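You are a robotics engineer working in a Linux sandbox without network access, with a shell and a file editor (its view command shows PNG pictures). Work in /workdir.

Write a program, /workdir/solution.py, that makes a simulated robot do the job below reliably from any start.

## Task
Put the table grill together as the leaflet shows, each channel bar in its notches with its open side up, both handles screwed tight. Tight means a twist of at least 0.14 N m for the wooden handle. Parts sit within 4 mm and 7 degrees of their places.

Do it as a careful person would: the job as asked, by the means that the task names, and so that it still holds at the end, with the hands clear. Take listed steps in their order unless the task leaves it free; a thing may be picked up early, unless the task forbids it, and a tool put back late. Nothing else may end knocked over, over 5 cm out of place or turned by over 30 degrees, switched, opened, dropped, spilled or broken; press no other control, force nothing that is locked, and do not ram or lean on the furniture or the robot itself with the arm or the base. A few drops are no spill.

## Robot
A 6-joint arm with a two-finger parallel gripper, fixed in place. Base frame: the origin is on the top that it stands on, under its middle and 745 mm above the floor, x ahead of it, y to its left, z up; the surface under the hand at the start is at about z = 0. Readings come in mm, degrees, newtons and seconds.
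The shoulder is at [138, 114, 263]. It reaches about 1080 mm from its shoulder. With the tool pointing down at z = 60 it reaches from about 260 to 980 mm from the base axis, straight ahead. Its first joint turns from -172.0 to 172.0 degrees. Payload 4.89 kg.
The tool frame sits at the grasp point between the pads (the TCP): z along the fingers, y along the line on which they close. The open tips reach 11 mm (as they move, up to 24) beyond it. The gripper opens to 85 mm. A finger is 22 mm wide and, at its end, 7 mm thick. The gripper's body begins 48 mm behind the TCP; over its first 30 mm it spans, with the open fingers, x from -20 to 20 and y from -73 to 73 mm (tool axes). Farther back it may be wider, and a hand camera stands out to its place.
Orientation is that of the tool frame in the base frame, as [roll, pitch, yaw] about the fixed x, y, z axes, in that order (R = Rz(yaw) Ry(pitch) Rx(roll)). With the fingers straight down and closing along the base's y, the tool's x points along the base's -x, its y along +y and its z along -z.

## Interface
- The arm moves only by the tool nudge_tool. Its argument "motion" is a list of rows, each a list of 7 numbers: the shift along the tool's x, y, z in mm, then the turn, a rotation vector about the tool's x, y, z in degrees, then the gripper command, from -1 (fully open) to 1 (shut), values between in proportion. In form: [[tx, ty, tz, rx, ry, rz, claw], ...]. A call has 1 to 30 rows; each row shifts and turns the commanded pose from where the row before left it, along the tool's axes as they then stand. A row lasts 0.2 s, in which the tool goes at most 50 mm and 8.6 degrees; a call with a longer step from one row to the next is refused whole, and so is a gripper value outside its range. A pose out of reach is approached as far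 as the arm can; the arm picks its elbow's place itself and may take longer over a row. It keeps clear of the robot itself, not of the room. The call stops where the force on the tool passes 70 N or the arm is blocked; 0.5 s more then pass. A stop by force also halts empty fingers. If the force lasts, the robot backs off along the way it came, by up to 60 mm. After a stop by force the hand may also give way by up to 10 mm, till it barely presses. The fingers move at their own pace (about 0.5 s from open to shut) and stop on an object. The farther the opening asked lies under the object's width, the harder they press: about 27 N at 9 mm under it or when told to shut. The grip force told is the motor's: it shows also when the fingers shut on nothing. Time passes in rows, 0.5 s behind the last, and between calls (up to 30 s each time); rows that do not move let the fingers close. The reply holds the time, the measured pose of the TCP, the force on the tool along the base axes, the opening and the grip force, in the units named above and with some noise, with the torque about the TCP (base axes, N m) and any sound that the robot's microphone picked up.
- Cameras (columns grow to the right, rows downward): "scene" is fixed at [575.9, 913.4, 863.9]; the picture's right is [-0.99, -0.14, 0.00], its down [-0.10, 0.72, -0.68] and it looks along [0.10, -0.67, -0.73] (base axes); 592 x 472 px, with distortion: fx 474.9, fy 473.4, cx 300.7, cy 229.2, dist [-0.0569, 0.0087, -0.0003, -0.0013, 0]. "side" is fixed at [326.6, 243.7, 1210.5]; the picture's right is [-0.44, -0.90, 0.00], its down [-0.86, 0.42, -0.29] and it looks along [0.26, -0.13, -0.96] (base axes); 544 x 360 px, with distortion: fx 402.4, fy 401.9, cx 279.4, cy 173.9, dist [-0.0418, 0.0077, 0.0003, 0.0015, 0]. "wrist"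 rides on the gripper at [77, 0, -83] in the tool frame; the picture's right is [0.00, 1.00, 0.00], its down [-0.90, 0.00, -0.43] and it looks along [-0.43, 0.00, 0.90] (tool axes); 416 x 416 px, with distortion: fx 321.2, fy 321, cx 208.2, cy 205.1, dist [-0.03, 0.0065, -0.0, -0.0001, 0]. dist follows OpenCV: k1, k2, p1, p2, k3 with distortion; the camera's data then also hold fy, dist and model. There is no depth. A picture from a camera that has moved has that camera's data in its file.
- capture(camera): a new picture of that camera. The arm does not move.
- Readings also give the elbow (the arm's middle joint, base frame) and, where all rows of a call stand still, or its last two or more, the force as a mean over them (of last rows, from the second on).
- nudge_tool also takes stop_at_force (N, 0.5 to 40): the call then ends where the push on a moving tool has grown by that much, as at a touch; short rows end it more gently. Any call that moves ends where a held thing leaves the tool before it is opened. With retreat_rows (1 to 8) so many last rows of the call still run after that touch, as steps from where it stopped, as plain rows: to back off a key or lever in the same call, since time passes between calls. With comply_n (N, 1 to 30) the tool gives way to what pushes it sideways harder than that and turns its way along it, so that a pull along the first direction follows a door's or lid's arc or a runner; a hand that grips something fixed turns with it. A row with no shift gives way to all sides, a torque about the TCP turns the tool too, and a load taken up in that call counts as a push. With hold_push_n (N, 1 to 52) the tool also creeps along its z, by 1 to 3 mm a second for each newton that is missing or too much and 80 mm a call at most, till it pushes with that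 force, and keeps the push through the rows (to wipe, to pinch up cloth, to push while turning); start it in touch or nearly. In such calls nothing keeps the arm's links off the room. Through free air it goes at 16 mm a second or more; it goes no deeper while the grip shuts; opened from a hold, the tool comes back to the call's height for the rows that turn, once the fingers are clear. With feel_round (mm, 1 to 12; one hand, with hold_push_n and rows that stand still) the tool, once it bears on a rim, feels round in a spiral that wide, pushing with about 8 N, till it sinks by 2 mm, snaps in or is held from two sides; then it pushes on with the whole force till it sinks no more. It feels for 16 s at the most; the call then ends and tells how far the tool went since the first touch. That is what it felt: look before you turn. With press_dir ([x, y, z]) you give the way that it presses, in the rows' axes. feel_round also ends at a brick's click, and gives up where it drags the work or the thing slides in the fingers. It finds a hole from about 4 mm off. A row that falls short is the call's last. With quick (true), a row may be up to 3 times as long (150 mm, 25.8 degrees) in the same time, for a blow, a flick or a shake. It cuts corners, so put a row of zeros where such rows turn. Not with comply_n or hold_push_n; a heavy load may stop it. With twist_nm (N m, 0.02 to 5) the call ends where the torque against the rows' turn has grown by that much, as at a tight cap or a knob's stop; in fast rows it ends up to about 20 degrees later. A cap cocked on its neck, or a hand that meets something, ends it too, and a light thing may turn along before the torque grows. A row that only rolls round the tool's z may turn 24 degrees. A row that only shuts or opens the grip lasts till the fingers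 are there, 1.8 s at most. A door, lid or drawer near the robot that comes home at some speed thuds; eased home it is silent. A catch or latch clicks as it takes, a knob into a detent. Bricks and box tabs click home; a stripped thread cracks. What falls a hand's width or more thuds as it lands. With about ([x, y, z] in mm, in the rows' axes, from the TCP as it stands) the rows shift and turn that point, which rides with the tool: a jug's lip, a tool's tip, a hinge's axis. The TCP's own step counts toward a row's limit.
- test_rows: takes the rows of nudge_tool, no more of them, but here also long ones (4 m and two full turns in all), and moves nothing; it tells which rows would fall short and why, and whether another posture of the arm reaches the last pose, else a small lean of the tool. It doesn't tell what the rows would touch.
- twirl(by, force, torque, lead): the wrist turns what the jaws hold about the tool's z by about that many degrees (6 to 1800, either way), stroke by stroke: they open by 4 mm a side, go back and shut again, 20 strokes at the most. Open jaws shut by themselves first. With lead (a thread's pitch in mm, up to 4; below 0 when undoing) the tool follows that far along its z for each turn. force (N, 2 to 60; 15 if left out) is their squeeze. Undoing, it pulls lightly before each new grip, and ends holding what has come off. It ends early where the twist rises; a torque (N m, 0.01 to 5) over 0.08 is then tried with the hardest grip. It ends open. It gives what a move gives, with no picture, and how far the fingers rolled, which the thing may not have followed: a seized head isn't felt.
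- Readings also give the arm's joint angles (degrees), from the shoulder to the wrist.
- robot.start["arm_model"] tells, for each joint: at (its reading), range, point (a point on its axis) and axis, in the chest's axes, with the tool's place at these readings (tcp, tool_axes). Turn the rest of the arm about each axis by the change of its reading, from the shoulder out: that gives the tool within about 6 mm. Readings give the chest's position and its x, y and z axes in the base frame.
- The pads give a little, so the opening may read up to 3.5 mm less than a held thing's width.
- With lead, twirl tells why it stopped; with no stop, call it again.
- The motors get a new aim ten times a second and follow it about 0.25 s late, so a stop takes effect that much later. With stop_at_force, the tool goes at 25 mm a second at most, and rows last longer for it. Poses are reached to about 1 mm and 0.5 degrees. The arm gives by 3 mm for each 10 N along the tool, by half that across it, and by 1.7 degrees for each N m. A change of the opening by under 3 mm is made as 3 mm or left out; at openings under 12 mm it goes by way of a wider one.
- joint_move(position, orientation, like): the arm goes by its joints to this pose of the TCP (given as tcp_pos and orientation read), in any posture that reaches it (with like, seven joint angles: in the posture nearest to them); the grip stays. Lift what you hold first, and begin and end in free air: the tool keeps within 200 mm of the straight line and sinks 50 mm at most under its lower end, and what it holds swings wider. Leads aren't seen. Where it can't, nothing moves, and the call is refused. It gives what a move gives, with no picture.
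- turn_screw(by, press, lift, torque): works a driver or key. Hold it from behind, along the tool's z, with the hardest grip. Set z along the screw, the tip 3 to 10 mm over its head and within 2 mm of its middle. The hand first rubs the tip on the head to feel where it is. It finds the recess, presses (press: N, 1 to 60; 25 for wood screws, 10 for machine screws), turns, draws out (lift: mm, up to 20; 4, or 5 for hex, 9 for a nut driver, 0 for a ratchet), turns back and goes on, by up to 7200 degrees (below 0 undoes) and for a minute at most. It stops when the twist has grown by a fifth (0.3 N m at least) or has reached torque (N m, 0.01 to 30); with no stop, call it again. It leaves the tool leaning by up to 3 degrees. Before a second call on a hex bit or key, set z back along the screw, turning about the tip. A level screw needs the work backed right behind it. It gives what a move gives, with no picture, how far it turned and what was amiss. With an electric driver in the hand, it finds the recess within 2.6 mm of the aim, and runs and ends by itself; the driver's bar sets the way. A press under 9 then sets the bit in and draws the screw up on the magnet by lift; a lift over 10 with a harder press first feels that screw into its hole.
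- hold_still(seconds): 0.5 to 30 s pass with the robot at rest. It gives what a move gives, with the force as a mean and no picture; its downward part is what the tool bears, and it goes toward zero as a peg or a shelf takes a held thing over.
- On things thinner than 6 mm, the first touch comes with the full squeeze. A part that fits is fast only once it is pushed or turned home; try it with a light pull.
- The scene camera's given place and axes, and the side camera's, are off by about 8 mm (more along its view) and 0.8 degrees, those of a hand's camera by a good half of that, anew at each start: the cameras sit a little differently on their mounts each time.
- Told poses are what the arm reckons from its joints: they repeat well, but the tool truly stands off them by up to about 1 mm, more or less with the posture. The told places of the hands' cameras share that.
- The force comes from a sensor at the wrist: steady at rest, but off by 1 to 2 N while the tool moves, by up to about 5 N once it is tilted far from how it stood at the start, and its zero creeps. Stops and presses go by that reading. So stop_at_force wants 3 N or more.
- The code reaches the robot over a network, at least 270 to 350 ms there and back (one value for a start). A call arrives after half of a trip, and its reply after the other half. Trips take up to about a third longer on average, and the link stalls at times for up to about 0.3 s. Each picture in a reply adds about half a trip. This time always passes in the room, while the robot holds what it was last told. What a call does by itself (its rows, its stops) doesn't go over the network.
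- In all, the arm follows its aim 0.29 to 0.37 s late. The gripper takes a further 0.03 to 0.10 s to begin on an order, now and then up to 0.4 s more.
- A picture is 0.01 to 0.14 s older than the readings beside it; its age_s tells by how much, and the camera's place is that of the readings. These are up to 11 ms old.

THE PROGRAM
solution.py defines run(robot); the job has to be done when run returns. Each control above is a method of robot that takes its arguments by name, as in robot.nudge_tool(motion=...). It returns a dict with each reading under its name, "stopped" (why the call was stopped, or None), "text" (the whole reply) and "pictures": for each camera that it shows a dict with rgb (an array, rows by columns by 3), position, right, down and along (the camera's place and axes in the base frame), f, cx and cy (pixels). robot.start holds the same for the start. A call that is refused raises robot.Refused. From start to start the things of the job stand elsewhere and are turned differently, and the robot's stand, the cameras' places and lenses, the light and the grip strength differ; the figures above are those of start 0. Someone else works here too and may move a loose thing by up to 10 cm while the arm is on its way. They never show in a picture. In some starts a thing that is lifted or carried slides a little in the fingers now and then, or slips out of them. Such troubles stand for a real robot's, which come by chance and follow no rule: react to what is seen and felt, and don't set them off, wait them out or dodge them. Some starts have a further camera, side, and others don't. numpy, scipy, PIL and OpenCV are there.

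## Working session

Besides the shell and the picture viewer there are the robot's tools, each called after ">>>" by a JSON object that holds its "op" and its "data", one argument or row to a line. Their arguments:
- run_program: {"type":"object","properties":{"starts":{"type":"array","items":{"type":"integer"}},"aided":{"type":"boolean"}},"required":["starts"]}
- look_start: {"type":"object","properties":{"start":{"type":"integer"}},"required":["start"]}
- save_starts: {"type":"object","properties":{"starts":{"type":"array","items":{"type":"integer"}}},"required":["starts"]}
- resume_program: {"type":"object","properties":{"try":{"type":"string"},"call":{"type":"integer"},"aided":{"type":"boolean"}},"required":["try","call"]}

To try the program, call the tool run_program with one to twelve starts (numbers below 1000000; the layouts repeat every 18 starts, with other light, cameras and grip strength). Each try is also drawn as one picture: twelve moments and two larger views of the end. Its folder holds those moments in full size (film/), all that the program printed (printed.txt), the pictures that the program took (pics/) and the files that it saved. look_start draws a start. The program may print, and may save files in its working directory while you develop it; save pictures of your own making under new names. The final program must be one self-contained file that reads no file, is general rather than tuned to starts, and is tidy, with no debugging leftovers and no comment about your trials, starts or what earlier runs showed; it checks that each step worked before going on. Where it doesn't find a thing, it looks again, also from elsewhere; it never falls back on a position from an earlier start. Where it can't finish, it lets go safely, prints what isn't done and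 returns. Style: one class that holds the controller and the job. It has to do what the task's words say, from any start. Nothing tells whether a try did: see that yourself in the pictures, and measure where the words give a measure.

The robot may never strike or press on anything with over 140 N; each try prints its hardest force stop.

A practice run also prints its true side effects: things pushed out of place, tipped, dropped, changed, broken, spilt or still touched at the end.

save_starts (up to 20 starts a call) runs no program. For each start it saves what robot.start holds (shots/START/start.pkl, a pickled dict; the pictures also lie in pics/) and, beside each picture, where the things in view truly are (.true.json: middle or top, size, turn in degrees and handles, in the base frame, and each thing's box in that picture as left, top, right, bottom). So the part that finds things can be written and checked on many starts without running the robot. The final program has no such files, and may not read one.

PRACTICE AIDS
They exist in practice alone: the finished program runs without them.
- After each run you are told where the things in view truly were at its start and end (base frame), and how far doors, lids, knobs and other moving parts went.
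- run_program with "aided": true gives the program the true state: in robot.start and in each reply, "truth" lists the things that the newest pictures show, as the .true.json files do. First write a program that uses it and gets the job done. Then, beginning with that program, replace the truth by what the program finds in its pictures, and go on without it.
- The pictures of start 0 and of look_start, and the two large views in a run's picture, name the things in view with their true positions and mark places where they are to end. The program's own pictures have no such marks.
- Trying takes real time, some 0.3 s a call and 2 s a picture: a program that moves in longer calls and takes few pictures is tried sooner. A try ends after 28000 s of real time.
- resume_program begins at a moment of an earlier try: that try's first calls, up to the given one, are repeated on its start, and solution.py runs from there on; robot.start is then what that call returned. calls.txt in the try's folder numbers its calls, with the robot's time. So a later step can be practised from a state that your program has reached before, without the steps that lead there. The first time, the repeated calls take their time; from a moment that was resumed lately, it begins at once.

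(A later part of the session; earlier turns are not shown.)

>>> {"op": "run_program", "data": {
  "starts": [100,101,102,103,104,105,106,107,108,109,110,111]
}}

```text
start 100: the program ran to its end; ended at 1394 s after 672 calls; force stops 0; side effects: none; picture: runs/030_start100/film.png
truly, at the start (base frame, mm): table grill firebox middle [550.0, -280.0, 51.0], turned -180.0 degrees; ember pan middle [114.0, -316.0, 21.0], turned -103.0 degrees; grease gutter middle [553.0, -13.0, 9.0], turned 46.0 degrees; notched rail middle [318.0, -331.0, 26.0], turned -91.0 degrees; notched rail middle [276.0, -330.0, 26.0], turned -91.0 degrees; wind shield middle [234.0, -329.0, 49.0], turned -91.0 degrees; channel bar middle [834.0, -70.0, 8.0], turned 155.0 degrees; channel bar middle [861.0, -258.0, 8.0], turned -90.0 degrees; channel bar middle [853.0, -310.0, 8.0], turned 95.0 degrees; channel bar middle [858.0, -420.0, 8.0], turned -156.0 degrees; channel bar middle [974.0, -160.0, 8.0], turned -60.0 degrees; channel bar middle [708.0, -445.0, 8.0], turned -87.0 degrees; channel bar middle [942.0, -556.0, 8.0], turned 81.0 degrees; channel bar middle [664.0, -598.0, 8.0], turned -39.0 degrees; wooden handle middle [967.0, -393.0, 14.0], turned -139.0 degrees; wooden handle middle [386.0, -37.0, 14.0], turned 161.0 degrees
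truly, at the end (base frame, mm): table grill firebox middle [550.0, -279.0, 51.0], turned 180.0 degrees; ember pan middle [548.0, -294.0, 61.0], turned 1.0 degrees; grease gutter middle [550.0, -197.0, 77.0], turned 180.0 degrees; notched rail middle [549.0, -339.0, 92.0], turned 0.0 degrees; notched rail middle [550.0, -245.0, 87.0], turned 0.0 degrees; wind shield middle [550.0, -373.0, 116.0], turned 0.0 degrees; channel bar middle [629.0, -279.0, 104.0], turned 0.0 degrees; channel bar middle [566.0, -280.0, 104.0], turned 180.0 degrees; channel bar middle [501.0, -278.0, 104.0], turned 0.0 degrees; channel bar middle [469.0, -279.0, 104.0], turned 0.0 degrees; channel bar middle [437.0, -278.0, 104.0], turned 0.0 degrees; channel bar middle [598.0, -279.0, 104.0], turned 180.0 degrees; channel bar middle [662.0, -278.0, 104.0], turned 180.0 degrees; channel bar middle [534.0, -279.0, 104.0], turned 180.0 degrees; wooden handle middle [728.0, -293.0, 93.0], turned 44.0 degrees; wooden handle middle [372.0, -292.0, 93.0], turned 30.0 degrees
the grill is put together

start 101: the program ran to its end; ended at 1440 s after 752 calls; force stops 0; side effects: none; picture: runs/030_start101/film.png
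truly, at the start (base frame, mm): table grill firebox middle [547.0, 154.0, 51.0], turned -136.0 degrees; ember pan middle [293.0, -206.0, 21.0], turned -38.0 degrees; grease gutter middle [336.0, 362.0, 9.0], turned 133.0 degrees; notched rail middle [388.0, -29.0, 26.0], turned -45.0 degrees; notched rail middle [359.0, -59.0, 26.0], turned -45.0 degrees; wind shield middle [329.0, -88.0, 49.0], turned -45.0 degrees; channel bar middle [820.0, 325.0, 8.0], turned -50.0 degrees; channel bar middle [709.0, 444.0, 8.0], turned -47.0 degrees; channel bar middle [515.0, 506.0, 8.0], turned 69.0 degrees; channel bar middle [811.0, 390.0, 8.0], turned -40.0 degrees; channel bar middle [751.0, 401.0, 8.0], turned -43.0 degrees; channel bar middle [924.0, 288.0, 8.0], turned 157.0 degrees; channel bar middle [755.0, 88.0, 8.0], turned -74.0 degrees; channel bar middle [1005.0, 183.0, 8.0], turned -173.0 degrees; wooden handle middle [609.0, 536.0, 14.0], turned 89.0 degrees; wooden handle middle [224.0, 226.0, 14.0], turned 163.0 degrees
truly, at the end (base frame, mm): table grill firebox middle [546.0, 155.0, 51.0], turned -136.0 degrees; ember pan middle [556.0, 143.0, 61.0], turned 44.0 degrees; grease gutter middle [488.0, 214.0, 77.0], turned -137.0 degrees; notched rail middle [587.0, 111.0, 92.0], turned 43.0 degrees; notched rail middle [522.0, 181.0, 87.0], turned 43.0 degrees; wind shield middle [611.0, 87.0, 116.0], turned 44.0 degrees; channel bar middle [534.0, 145.0, 104.0], turned -137.0 degrees; channel bar middle [581.0, 188.0, 104.0], turned -137.0 degrees; channel bar middle [628.0, 232.0, 104.0], turned -137.0 degrees; channel bar middle [511.0, 122.0, 104.0], turned -137.0 degrees; channel bar middle [557.0, 166.0, 104.0], turned -137.0 degrees; channel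 bar middle [490.0, 99.0, 104.0], turned -137.0 degrees; channel bar middle [604.0, 210.0, 104.0], turned -136.0 degrees; channel bar middle [464.0, 78.0, 104.0], turned 43.0 degrees; wooden handle middle [684.0, 268.0, 93.0], turned 90.0 degrees; wooden handle middle [426.0, 23.0, 93.0], turned 177.0 degrees
channel bar 8: the fingers did not shut on it
the grill is put together

start 102: the program ran to its end; ended at 1638 s after 862 calls; force stops 0; side effects: none; picture: runs/030_start102/film.png
truly, at the start (base frame, mm): table grill firebox middle [517.0, -361.0, 51.0], turned 175.0 degrees; ember pan middle [17.0, -369.0, 21.0], turned -115.0 degrees; grease gutter middle [554.0, -79.0, 9.0], turned -120.0 degrees; notched rail middle [261.0, -327.0, 26.0], turned -86.0 degrees; notched rail middle [219.0, -330.0, 26.0], turned -86.0 degrees; wind shield middle [178.0, -334.0, 49.0], turned -86.0 degrees; channel bar middle [867.0, -251.0, 8.0], turned -101.0 degrees; channel bar middle [843.0, -344.0, 8.0], turned -88.0 degrees; channel bar middle [720.0, -37.0, 8.0], turned 151.0 degrees; channel bar middle [848.0, -436.0, 8.0], turned -84.0 degrees; channel bar middle [866.0, -490.0, 8.0], turned 97.0 degrees; channel bar middle [557.0, -585.0, 8.0], turned 76.0 degrees; channel bar middle [934.0, -552.0, 8.0], turned 83.0 degrees; channel bar middle [692.0, -646.0, 8.0], turned -180.0 degrees; wooden handle middle [760.0, -180.0, 14.0], turned 51.0 degrees; wooden handle middle [362.0, -114.0, 14.0], turned -119.0 degrees
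truly, at the end (base frame, mm): table grill firebox middle [517.0, -360.0, 51.0], turned 175.0 degrees; ember pan middle [517.0, -375.0, 61.0], turned -5.0 degrees; grease gutter middle [524.0, -277.0, 77.0], turned -5.0 degrees; notched rail middle [512.0, -420.0, 92.0], turned -5.0 degrees; notched rail middle [520.0, -325.0, 87.0], turned -5.0 degrees; wind shield middle [510.0, -454.0, 116.0], turned -5.0 degrees; channel bar middle [470.0, -357.0, 104.0], turned -5.0 degrees; channel bar middle [501.0, -359.0, 104.0], turned 175.0 degrees; channel bar middle [597.0, -367.0, 104.0], turned -5.0 degrees; channel bar middle [533.0, -360.0, 104.0], turned -5.0 degrees; channel bar middle [406.0, -350.0, 104.0], turned 175.0 degrees; channel bar middle [564.0, -363.0, 104.0], turned 175.0 degrees; channel bar middle [629.0, -371.0, 104.0], turned 175.0 degrees; channel bar middle [437.0, -353.0, 104.0], turned -5.0 degrees; wooden handle middle [693.0, -388.0, 93.0], turned 1.0 degrees; wooden handle middle [339.0, -357.0, 93.0], turned 46.0 degrees
channel bar 4: it slipped out of the fingers
channel bar 5: it slipped out of the fingers
the grill is put together

start 103: the program ran to its end; ended at 1455 s after 760 calls; force stops 0; side effects: none; picture: runs/030_start103/film.png
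truly, at the start (base frame, mm): table grill firebox middle [444.0, -351.0, 51.0], turned -180.0 degrees; ember pan middle [-8.0, -344.0, 21.0], turned -74.0 degrees; grease gutter middle [359.0, -183.0, 9.0], turned -173.0 degrees; notched rail middle [207.0, -414.0, 26.0], turned -97.0 degrees; notched rail middle [165.0, -409.0, 26.0], turned -97.0 degrees; wind shield middle [124.0, -404.0, 49.0], turned -97.0 degrees; channel bar middle [825.0, -316.0, 8.0], turned 122.0 degrees; channel bar middle [668.0, -120.0, 8.0], turned 57.0 degrees; channel bar middle [684.0, -289.0, 8.0], turned 14.0 degrees; channel bar middle [884.0, -521.0, 8.0], turned -78.0 degrees; channel bar middle [740.0, -445.0, 8.0], turned -107.0 degrees; channel bar middle [695.0, -710.0, 8.0], turned -130.0 degrees; channel bar middle [576.0, -553.0, 8.0], turned 88.0 degrees; channel bar middle [833.0, -589.0, 8.0], turned -81.0 degrees; wooden handle middle [486.0, -98.0, 14.0], turned 101.0 degrees; wooden handle middle [376.0, -20.0, 14.0], turned 73.0 degrees
truly, at the end (base frame, mm): table grill firebox middle [444.0, -350.0, 51.0], turned -180.0 degrees; ember pan middle [445.0, -364.0, 61.0], turned 0.0 degrees; grease gutter middle [443.0, -267.0, 77.0], turned 0.0 degrees; notched rail middle [444.0, -410.0, 92.0], turned 0.0 degrees; notched rail middle [443.0, -315.0, 87.0], turned 0.0 degrees; wind shield middle [444.0, -444.0, 116.0], turned 0.0 degrees; channel bar middle [428.0, -348.0, 104.0], turned 0.0 degrees; channel bar middle [555.0, -348.0, 104.0], turned -180.0 degrees; channel bar middle [524.0, -347.0, 104.0], turned -179.0 degrees; channel bar middle [332.0, -349.0, 104.0], turned 0.0 degrees; channel bar middle [459.0, -347.0, 104.0], turned 0.0 degrees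; channel bar middle [395.0, -351.0, 104.0], turned 0.0 degrees; channel bar middle [492.0, -348.0, 104.0], turned -180.0 degrees; channel bar middle [363.0, -348.0, 104.0], turned 1.0 degrees; wooden handle middle [622.0, -362.0, 93.0], turned 37.0 degrees; wooden handle middle [266.0, -363.0, 93.0], turned 35.0 degrees
channel bar 2: it slipped out of the fingers
the grill is put together

start 104: the program ran to its end; ended at 1347 s after 668 calls; force stops 0; side effects: none; picture: runs/030_start104/film.png
truly, at the start (base frame, mm): table grill firebox middle [553.0, -230.0, 51.0], turned 179.0 degrees; ember pan middle [99.0, -325.0, 21.0], turned -93.0 degrees; grease gutter middle [558.0, 36.0, 9.0], turned 121.0 degrees; notched rail middle [306.0, -291.0, 26.0], turned -94.0 degrees; notched rail middle [264.0, -288.0, 26.0], turned -94.0 degrees; wind shield middle [222.0, -285.0, 49.0], turned -94.0 degrees; channel bar middle [921.0, -36.0, 8.0], turned 2.0 degrees; channel bar middle [931.0, -179.0, 8.0], turned -84.0 degrees; channel bar middle [755.0, 17.0, 8.0], turned -126.0 degrees; channel bar middle [801.0, -559.0, 8.0], turned -176.0 degrees; channel bar middle [906.0, -268.0, 8.0], turned 59.0 degrees; channel bar middle [498.0, -404.0, 8.0], turned 96.0 degrees; channel bar middle [698.0, -574.0, 8.0], turned 143.0 degrees; channel bar middle [979.0, -463.0, 8.0], turned 0.0 degrees; wooden handle middle [843.0, -114.0, 14.0], turned 97.0 degrees; wooden handle middle [363.0, 29.0, 14.0], turned -87.0 degrees
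truly, at the end (base frame, mm): table grill firebox middle [553.0, -231.0, 51.0], turned 179.0 degrees; ember pan middle [552.0, -247.0, 61.0], turned -1.0 degrees; grease gutter middle [554.0, -148.0, 77.0], turned 179.0 degrees; notched rail middle [552.0, -291.0, 92.0], turned -1.0 degrees; notched rail middle [553.0, -196.0, 87.0], turned -1.0 degrees; wind shield middle [551.0, -325.0, 116.0], turned -1.0 degrees; channel bar middle [537.0, -231.0, 104.0], turned 180.0 degrees; channel bar middle [474.0, -231.0, 104.0], turned 179.0 degrees; channel bar middle [633.0, -232.0, 104.0], turned 0.0 degrees; channel bar middle [441.0, -230.0, 104.0], turned 0.0 degrees; channel bar middle [506.0, -231.0, 104.0], turned 179.0 degrees; channel bar middle [665.0, -232.0, 104.0], turned -1.0 degrees; channel bar middle [570.0, -232.0, 104.0], turned -1.0 degrees; channel bar middle [601.0, -231.0, 104.0], turned -1.0 degrees; wooden handle middle [731.0, -246.0, 93.0], turned 48.0 degrees; wooden handle middle [375.0, -242.0, 93.0], turned 39.0 degrees
the grill is put together

start 105: the program ran to its end; ended at 1788 s after 971 calls; force stops 0; side effects: none; picture: runs/030_start105/film.png
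truly, at the start (base frame, mm): table grill firebox middle [550.0, -280.0, 51.0], turned -180.0 degrees; ember pan middle [58.0, -309.0, 21.0], turned -33.0 degrees; grease gutter middle [631.0, -125.0, 9.0], turned 1.0 degrees; notched rail middle [307.0, -294.0, 26.0], turned -93.0 degrees; notched rail middle [265.0, -292.0, 26.0], turned -93.0 degrees; wind shield middle [223.0, -290.0, 49.0], turned -93.0 degrees; channel bar middle [902.0, -200.0, 8.0], turned -96.0 degrees; channel bar middle [867.0, -243.0, 8.0], turned -89.0 degrees; channel bar middle [1005.0, -312.0, 8.0], turned 107.0 degrees; channel bar middle [830.0, 7.0, 8.0], turned 98.0 degrees; channel bar middle [891.0, -379.0, 8.0], turned -94.0 degrees; channel bar middle [892.0, -480.0, 8.0], turned 121.0 degrees; channel bar middle [677.0, -560.0, 8.0], turned -57.0 degrees; channel bar middle [872.0, -586.0, 8.0], turned 82.0 degrees; wooden handle middle [631.0, -53.0, 14.0], turned -72.0 degrees; wooden handle middle [384.0, -121.0, 14.0], turned -123.0 degrees
truly, at the end (base frame, mm): table grill firebox middle [551.0, -280.0, 51.0], turned 180.0 degrees; ember pan middle [551.0, -295.0, 61.0], turned 0.0 degrees; grease gutter middle [552.0, -196.0, 77.0], turned 179.0 degrees; notched rail middle [550.0, -340.0, 92.0], turned 0.0 degrees; notched rail middle [551.0, -245.0, 87.0], turned 0.0 degrees; wind shield middle [551.0, -374.0, 116.0], turned 0.0 degrees; channel bar middle [535.0, -279.0, 104.0], turned -1.0 degrees; channel bar middle [568.0, -279.0, 104.0], turned 179.0 degrees; channel bar middle [439.0, -278.0, 104.0], turned -180.0 degrees; channel bar middle [631.0, -279.0, 104.0], turned 0.0 degrees; channel bar middle [503.0, -281.0, 104.0], turned -1.0 degrees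; channel bar middle [471.0, -277.0, 104.0], turned 179.0 degrees; channel bar middle [599.0, -279.0, 104.0], turned 180.0 degrees; channel bar middle [663.0, -280.0, 104.0], turned 179.0 degrees; wooden handle middle [729.0, -294.0, 93.0], turned 40.0 degrees; wooden handle middle [373.0, -291.0, 93.0], turned 129.0 degrees
right handle: the fingers met something
right handle: the fingers met something
grease gutter: it slipped out of the fingers
the grill is put together

start 106: the program ran to its end; ended at 1303 s after 631 calls; force stops 0; side effects: none; picture: runs/030_start106/film.png
truly, at the start (base frame, mm): table grill firebox middle [513.0, 45.0, 51.0], turned -135.0 degrees; ember pan middle [248.0, -338.0, 21.0], turned -20.0 degrees; grease gutter middle [293.0, 229.0, 9.0], turned 38.0 degrees; notched rail middle [384.0, -159.0, 26.0], turned -40.0 degrees; notched rail middle [357.0, -191.0, 26.0], turned -40.0 degrees; wind shield middle [330.0, -223.0, 49.0], turned -40.0 degrees; channel bar middle [736.0, 256.0, 8.0], turned -170.0 degrees; channel bar middle [684.0, 18.0, 8.0], turned -48.0 degrees; channel bar middle [577.0, 443.0, 8.0], turned -45.0 degrees; channel bar middle [928.0, 73.0, 8.0], turned 115.0 degrees; channel bar middle [791.0, -84.0, 8.0], turned 107.0 degrees; channel bar middle [876.0, 138.0, 8.0], turned -57.0 degrees; channel bar middle [918.0, 273.0, 8.0], turned -37.0 degrees; channel bar middle [737.0, 4.0, 8.0], turned 130.0 degrees; wooden handle middle [854.0, 360.0, 14.0], turned -64.0 degrees; wooden handle middle [385.0, 177.0, 14.0], turned 142.0 degrees
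truly, at the end (base frame, mm): table grill firebox middle [513.0, 46.0, 51.0], turned -135.0 degrees; ember pan middle [522.0, 35.0, 61.0], turned 44.0 degrees; grease gutter middle [455.0, 104.0, 77.0], turned -135.0 degrees; notched rail middle [555.0, 3.0, 92.0], turned 45.0 degrees; notched rail middle [488.0, 71.0, 87.0], turned 45.0 degrees; wind shield middle [578.0, -21.0, 116.0], turned 45.0 degrees; channel bar middle [524.0, 58.0, 104.0], turned 44.0 degrees; channel bar middle [592.0, 125.0, 104.0], turned -136.0 degrees; channel bar middle [547.0, 80.0, 104.0], turned -136.0 degrees; channel bar middle [456.0, -9.0, 104.0], turned 45.0 degrees; channel bar middle [501.0, 35.0, 104.0], turned 45.0 degrees; channel bar middle [478.0, 13.0, 104.0], turned 45.0 degrees; channel bar middle [433.0, -33.0, 104.0], turned 44.0 degrees; channel bar middle [569.0, 103.0, 104.0], turned 45.0 degrees; wooden handle middle [648.0, 161.0, 93.0], turned 45.0 degrees; wooden handle middle [395.0, -88.0, 93.0], turned 26.0 degrees
the grill is put together

start 107: the program ran to its end; ended at 1267 s after 652 calls; force stops 0; side effects: none; picture: runs/030_start107/film.png
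truly, at the start (base frame, mm): table grill firebox middle [533.0, -322.0, 51.0], turned -176.0 degrees; ember pan middle [73.0, -298.0, 21.0], turned -91.0 degrees; grease gutter middle [322.0, -83.0, 9.0], turned 20.0 degrees; notched rail middle [288.0, -366.0, 26.0], turned -86.0 degrees; notched rail middle [246.0, -369.0, 26.0], turned -86.0 degrees; wind shield middle [204.0, -372.0, 49.0], turned -86.0 degrees; channel bar middle [745.0, -106.0, 8.0], turned 81.0 degrees; channel bar middle [843.0, -262.0, 8.0], turned -93.0 degrees; channel bar middle [899.0, -196.0, 8.0], turned 105.0 degrees; channel bar middle [920.0, -323.0, 8.0], turned -87.0 degrees; channel bar middle [643.0, -535.0, 8.0], turned 136.0 degrees; channel bar middle [858.0, -460.0, 8.0], turned 66.0 degrees; channel bar middle [844.0, -569.0, 8.0], turned 81.0 degrees; channel bar middle [831.0, -662.0, 8.0], turned 94.0 degrees; wooden handle middle [788.0, -366.0, 14.0], turned 166.0 degrees; wooden handle middle [599.0, -108.0, 14.0], turned 56.0 degrees
truly, at the end (base frame, mm): table grill firebox middle [533.0, -321.0, 51.0], turned -177.0 degrees; ember pan middle [532.0, -336.0, 61.0], turned 3.0 degrees; grease gutter middle [528.0, -237.0, 77.0], turned -177.0 degrees; notched rail middle [536.0, -380.0, 92.0], turned 3.0 degrees; notched rail middle [530.0, -286.0, 87.0], turned 3.0 degrees; wind shield middle [538.0, -415.0, 116.0], turned 4.0 degrees; channel bar middle [644.0, -314.0, 104.0], turned -177.0 degrees; channel bar middle [549.0, -318.0, 104.0], turned 3.0 degrees; channel bar middle [516.0, -321.0, 104.0], turned 3.0 degrees; channel bar middle [484.0, -323.0, 104.0], turned 4.0 degrees; channel bar middle [581.0, -317.0, 104.0], turned 3.0 degrees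; channel bar middle [452.0, -324.0, 104.0], turned -177.0 degrees; channel bar middle [420.0, -326.0, 104.0], turned -177.0 degrees; channel bar middle [613.0, -314.0, 104.0], turned 3.0 degrees; wooden handle middle [711.0, -323.0, 93.0], turned 32.0 degrees; wooden handle middle [356.0, -344.0, 93.0], turned 38.0 degrees
the grill is put together

start 108: the program ran to its end; ended at 1306 s after 665 calls; force stops 0; side effects: none; picture: runs/030_start108/film.png
truly, at the start (base frame, mm): table grill firebox middle [585.0, 119.0, 51.0], turned -140.0 degrees; ember pan middle [299.0, -302.0, 21.0], turned -53.0 degrees; grease gutter middle [484.0, 251.0, 9.0], turned -135.0 degrees; notched rail middle [415.0, -76.0, 26.0], turned -47.0 degrees; notched rail middle [384.0, -105.0, 26.0], turned -47.0 degrees; wind shield middle [354.0, -134.0, 49.0], turned -47.0 degrees; channel bar middle [741.0, 475.0, 8.0], turned -174.0 degrees; channel bar middle [487.0, 451.0, 8.0], turned -105.0 degrees; channel bar middle [854.0, 391.0, 8.0], turned -53.0 degrees; channel bar middle [923.0, 193.0, 8.0], turned -34.0 degrees; channel bar middle [817.0, 33.0, 8.0], turned 122.0 degrees; channel bar middle [914.0, 336.0, 8.0], turned -61.0 degrees; channel bar middle [1073.0, 282.0, 8.0], turned -144.0 degrees; channel bar middle [1046.0, 120.0, 8.0], turned 129.0 degrees; wooden handle middle [412.0, 349.0, 14.0], turned -63.0 degrees; wooden handle middle [305.0, 161.0, 14.0], turned -160.0 degrees
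truly, at the end (base frame, mm): table grill firebox middle [585.0, 120.0, 51.0], turned -140.0 degrees; ember pan middle [595.0, 109.0, 61.0], turned 40.0 degrees; grease gutter middle [532.0, 183.0, 77.0], turned 40.0 degrees; notched rail middle [623.0, 74.0, 92.0], turned 40.0 degrees; notched rail middle [562.0, 147.0, 87.0], turned 40.0 degrees; wind shield middle [644.0, 47.0, 116.0], turned 40.0 degrees; channel bar middle [597.0, 131.0, 104.0], turned 40.0 degrees; channel bar middle [672.0, 191.0, 104.0], turned 40.0 degrees; channel bar middle [571.0, 111.0, 104.0], turned -140.0 degrees; channel bar middle [547.0, 90.0, 104.0], turned -140.0 degrees; channel bar middle [621.0, 152.0, 104.0], turned 40.0 degrees; channel bar middle [524.0, 68.0, 104.0], turned 40.0 degrees; channel bar middle [647.0, 172.0, 104.0], turned 40.0 degrees; channel bar middle [500.0, 47.0, 104.0], turned -140.0 degrees; wooden handle middle [729.0, 224.0, 93.0], turned 82.0 degrees; wooden handle middle [457.0, -5.0, 93.0], turned 89.0 degrees
the grill is put together

start 109: the program ran to its end; ended at 2439 s after 1335 calls; force stops 0; side effects: none; picture: runs/030_start109/film.png
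truly, at the start (base frame, mm): table grill firebox middle [400.0, -330.0, 51.0], turned -180.0 degrees; ember pan middle [-88.0, -335.0, 21.0], turned -165.0 degrees; grease gutter middle [304.0, -92.0, 9.0], turned -7.0 degrees; notched rail middle [162.0, -390.0, 26.0], turned -89.0 degrees; notched rail middle [120.0, -390.0, 26.0], turned -89.0 degrees; wind shield middle [78.0, -391.0, 49.0], turned -89.0 degrees; channel bar middle [683.0, -171.0, 8.0], turned -150.0 degrees; channel bar middle [774.0, -310.0, 8.0], turned -79.0 degrees; channel bar middle [857.0, -404.0, 8.0], turned -102.0 degrees; channel bar middle [746.0, -626.0, 8.0], turned 89.0 degrees; channel bar middle [625.0, -476.0, 8.0], turned 1.0 degrees; channel bar middle [764.0, -507.0, 8.0], turned -68.0 degrees; channel bar middle [393.0, -528.0, 8.0], turned 82.0 degrees; channel bar middle [568.0, -555.0, 8.0], turned -165.0 degrees; wooden handle middle [474.0, -166.0, 14.0], turned -167.0 degrees; wooden handle middle [324.0, -474.0, 14.0], turned 172.0 degrees
truly, at the end (base frame, mm): table grill firebox middle [400.0, -330.0, 51.0], turned 180.0 degrees; ember pan middle [398.0, -345.0, 61.0], turned 179.0 degrees; grease gutter middle [401.0, -247.0, 77.0], turned 179.0 degrees; notched rail middle [398.0, -390.0, 92.0], turned 0.0 degrees; notched rail middle [399.0, -295.0, 87.0], turned 0.0 degrees; wind shield middle [399.0, -424.0, 116.0], turned 0.0 degrees; channel bar middle [479.0, -330.0, 104.0], turned -1.0 degrees; channel bar middle [383.0, -330.0, 104.0], turned -1.0 degrees; channel bar middle [319.0, -329.0, 104.0], turned -1.0 degrees; channel bar middle [286.0, -329.0, 104.0], turned 179.0 degrees; channel bar middle [447.0, -331.0, 104.0], turned 179.0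 degrees; channel bar middle [351.0, -330.0, 104.0], turned 0.0 degrees; channel bar middle [511.0, -331.0, 104.0], turned 180.0 degrees; channel bar middle [415.0, -330.0, 104.0], turned -1.0 degrees; wooden handle middle [222.0, -342.0, 93.0], turned -180.0 degrees; wooden handle middle [578.0, -344.0, 93.0], turned 31.0 degrees
right handle: it slipped out of the fingers
right handle: the fingers did not shut on it
channel bar 6: it does not go in
channel bar 7: it slipped out of the fingers
channel bar 7: the fingers met something
the grill is put together

start 110: the program ran to its end; ended at 2480 s after 1644 calls; force stops 0; side effects: none; picture: runs/030_start110/film.png
truly, at the start (base frame, mm): table grill firebox middle [400.0, -330.0, 51.0], turned -180.0 degrees; ember pan middle [-77.0, -440.0, 21.0], turned 170.0 degrees; grease gutter middle [402.0, -57.0, 9.0], turned -92.0 degrees; notched rail middle [167.0, -413.0, 26.0], turned -92.0 degrees; notched rail middle [125.0, -411.0, 26.0], turned -92.0 degrees; wind shield middle [83.0, -409.0, 49.0], turned -92.0 degrees; channel bar middle [662.0, -128.0, 8.0], turned -24.0 degrees; channel bar middle [785.0, -309.0, 8.0], turned -102.0 degrees; channel bar middle [543.0, -537.0, 8.0], turned 92.0 degrees; channel bar middle [703.0, -383.0, 8.0], turned -98.0 degrees; channel bar middle [754.0, -435.0, 8.0], turned -90.0 degrees; channel bar middle [695.0, -486.0, 8.0], turned 80.0 degrees; channel bar middle [666.0, -701.0, 8.0], turned 78.0 degrees; channel bar middle [783.0, -583.0, 8.0], turned -96.0 degrees; wooden handle middle [505.0, -152.0, 14.0], turned -130.0 degrees; wooden handle middle [377.0, -497.0, 14.0], turned 146.0 degrees
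truly, at the end (base frame, mm): table grill firebox middle [399.0, -328.0, 51.0], turned 180.0 degrees; ember pan middle [400.0, -344.0, 61.0], turned 179.0 degrees; grease gutter middle [398.0, -246.0, 77.0], turned 0.0 degrees; notched rail middle [211.0, -469.0, 8.0], turned -41.0 degrees; notched rail middle [400.0, -293.0, 87.0], turned 0.0 degrees; wind shield middle [76.0, -410.0, 49.0], turned -91.0 degrees; channel bar middle [662.0, -128.0, 8.0], turned -24.0 degrees; channel bar middle [785.0, -309.0, 8.0], turned -102.0 degrees; channel bar middle [543.0, -537.0, 8.0], turned 92.0 degrees; channel bar middle [703.0, -383.0, 8.0], turned -98.0 degrees; channel bar middle [754.0, -435.0, 8.0], turned -90.0 degrees; channel bar middle [695.0, -486.0, 8.0], turned 80.0 degrees; channel bar middle [666.0, -701.0, 8.0], turned 78.0 degrees; channel bar middle [783.0, -583.0, 8.0], turned -96.0 degrees; wooden handle middle [221.0, -341.0, 93.0], turned -162.0 degrees; wooden handle middle [577.0, -342.0, 93.0], turned 45.0 degrees
right handle: it slipped out of the fingers
rear rail: it slipped out of the fingers
rear rail: none is in sight
rear rail: none is in sight
rear rail: none is in sight
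rear rail: none is in sight
rear rail: none is in sight
rear rail: none is in sight
rear rail: none is in sight
rear rail: none is in sight
rear rail: none is in sight
rear rail: none is in sight
rear rail: none is in sight
rear rail: none is in sight
rear rail: none is in sight
rear rail: none is in sight
rear rail: none is in sight
rear rail: none is in sight
rear rail: none is in sight
rear rail: none is in sight
rear rail: none is in sight
not done: rear rail, wind shield, channel bar 1, channel bar 2, channel bar 3, channel bar 4, channel bar 5, channel bar 6, channel bar 7, channel bar 8

start 111: the program ran to its end; ended at 1617 s after 880 calls; force stops 0; side effects: none; picture: runs/030_start111/film.png
truly, at the start (base frame, mm): table grill firebox middle [487.0, -324.0, 51.0], turned 178.0 degrees; ember pan middle [-6.0, -400.0, 21.0], turned 165.0 degrees; grease gutter middle [362.0, -49.0, 9.0], turned 171.0 degrees; notched rail middle [242.0, -390.0, 26.0], turned -87.0 degrees; notched rail middle [200.0, -392.0, 26.0], turned -87.0 degrees; wind shield middle [159.0, -394.0, 49.0], turned -87.0 degrees; channel bar middle [915.0, -203.0, 8.0], turned 140.0 degrees; channel bar middle [724.0, -363.0, 8.0], turned 177.0 degrees; channel bar middle [836.0, -340.0, 8.0], turned -83.0 degrees; channel bar middle [861.0, -394.0, 8.0], turned -83.0 degrees; channel bar middle [845.0, -448.0, 8.0], turned -81.0 degrees; channel bar middle [554.0, -529.0, 8.0], turned 135.0 degrees; channel bar middle [780.0, -643.0, 8.0], turned 99.0 degrees; channel bar middle [866.0, -540.0, 8.0], turned 96.0 degrees; wooden handle middle [740.0, -116.0, 14.0], turned 177.0 degrees; wooden handle middle [381.0, -531.0, 14.0], turned 22.0 degrees
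truly, at the end (base frame, mm): table grill firebox middle [487.0, -323.0, 51.0], turned 178.0 degrees; ember pan middle [487.0, -339.0, 61.0], turned 178.0 degrees; grease gutter middle [491.0, -240.0, 77.0], turned 178.0 degrees; notched rail middle [485.0, -383.0, 92.0], turned -2.0 degrees; notched rail middle [488.0, -288.0, 87.0], turned -2.0 degrees; wind shield middle [483.0, -417.0, 116.0], turned -2.0 degrees; channel bar middle [535.0, -325.0, 104.0], turned -2.0 degrees; channel bar middle [567.0, -326.0, 104.0], turned 178.0 degrees; channel bar middle [503.0, -324.0, 104.0], turned 178.0 degrees; channel bar middle [471.0, -323.0, 104.0], turned 178.0 degrees; channel bar middle [439.0, -323.0, 104.0], turned -2.0 degrees; channel bar middle [598.0, -327.0, 104.0], turned -2.0 degrees; channel bar middle [407.0, -320.0, 104.0], turned 177.0 degrees; channel bar middle [375.0, -319.0, 104.0], turned 178.0 degrees; wooden handle middle [664.0, -342.0, 93.0], turned 38.0 degrees; wooden handle middle [308.0, -330.0, 93.0], turned -14.0 degrees
wind shield: it slipped out of the fingers
channel bar 3: it slipped out of the fingers
channel bar 8: it slipped out of the fingers
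the grill is put together
```

```bash
cd /workdir && md5sum solution.py && ls runs/030_start110 runs/030_start110/film && ls runs/030_start110/pics | wc -l && grep -n "" runs/030_start110/calls.txt | sed -n 1,3p | cut -c1-200
```

```text
202ee67f0a5bc3e6595b37f7571d45d2  solution.py
runs/030_start110:
calls.txt
film
film.png
pics
printed.txt
solution.py

runs/030_start110/film:
00_0s.png
01_45s.png
02_117s.png
03_187s.png
04_296s.png
05_591s.png
06_908s.png
07_1126s.png
08_1395s.png
09_1719s.png
10_2115s.png
11_2480s.png
750
1:1 0.2 s capture
2:2 0.8 s test_rows
3:3 1.2 s test_rows
```

View /workdir/runs/030_start110/film.png

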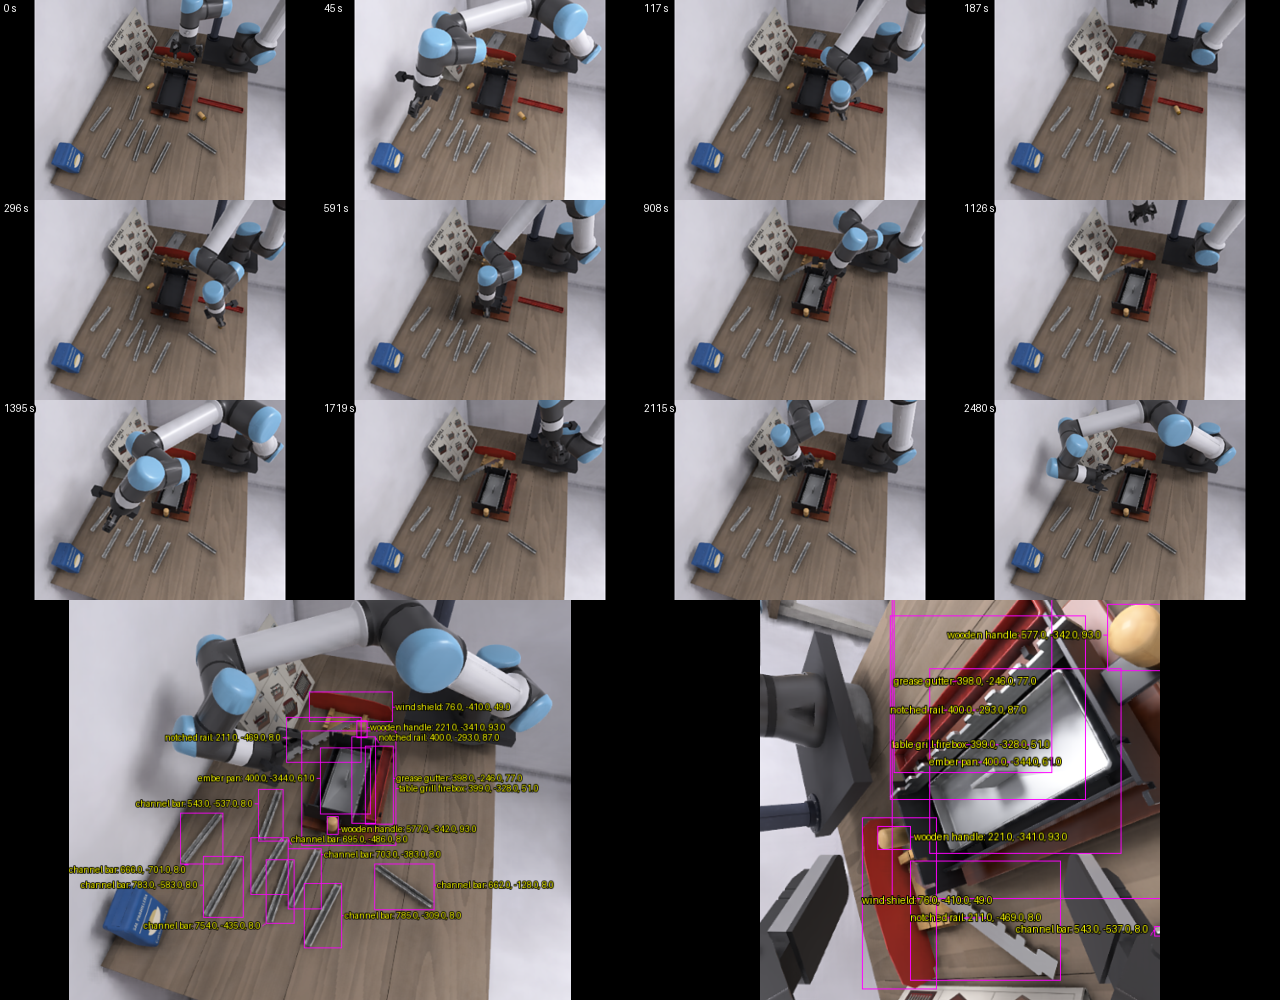

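```bash
cd /workdir && cat > dev/ends.py <<'E'
import cv2,glob,sys,numpy as np
ims=[]
for d in sorted(glob.glob(f'/workdir/runs/{sys.argv[1]}_start*')):
    fs=sorted(glob.glob(d+'/pics/*.png'),key=lambda f:int(f.split('/')[-1].split('_')[0]))
    im=np.hstack([cv2.resize(cv2.imread(f),(300,300),interpolation=cv2.INTER_AREA) for f in fs[-2:]]); cv2.putText(im,d.split('start')[-1],(4,18),0,0.6,(0,255,255),2); ims.append(im)
ims+=[0*ims[0]]*(-len(ims)%3)
cv2.imwrite('/workdir/v/m.png',np.vstack([np.hstack(ims[i:i+3]) for i in range(0,len(ims),3)]))
E
python3 dev/ends.py 030; grep -h twirl runs/030_start100/calls.txt | cut -c1-200
```

```text
156 314.7 s twirl
157 352.4 s twirl
216 510.6 s twirl
217 547.8 s twirl
```

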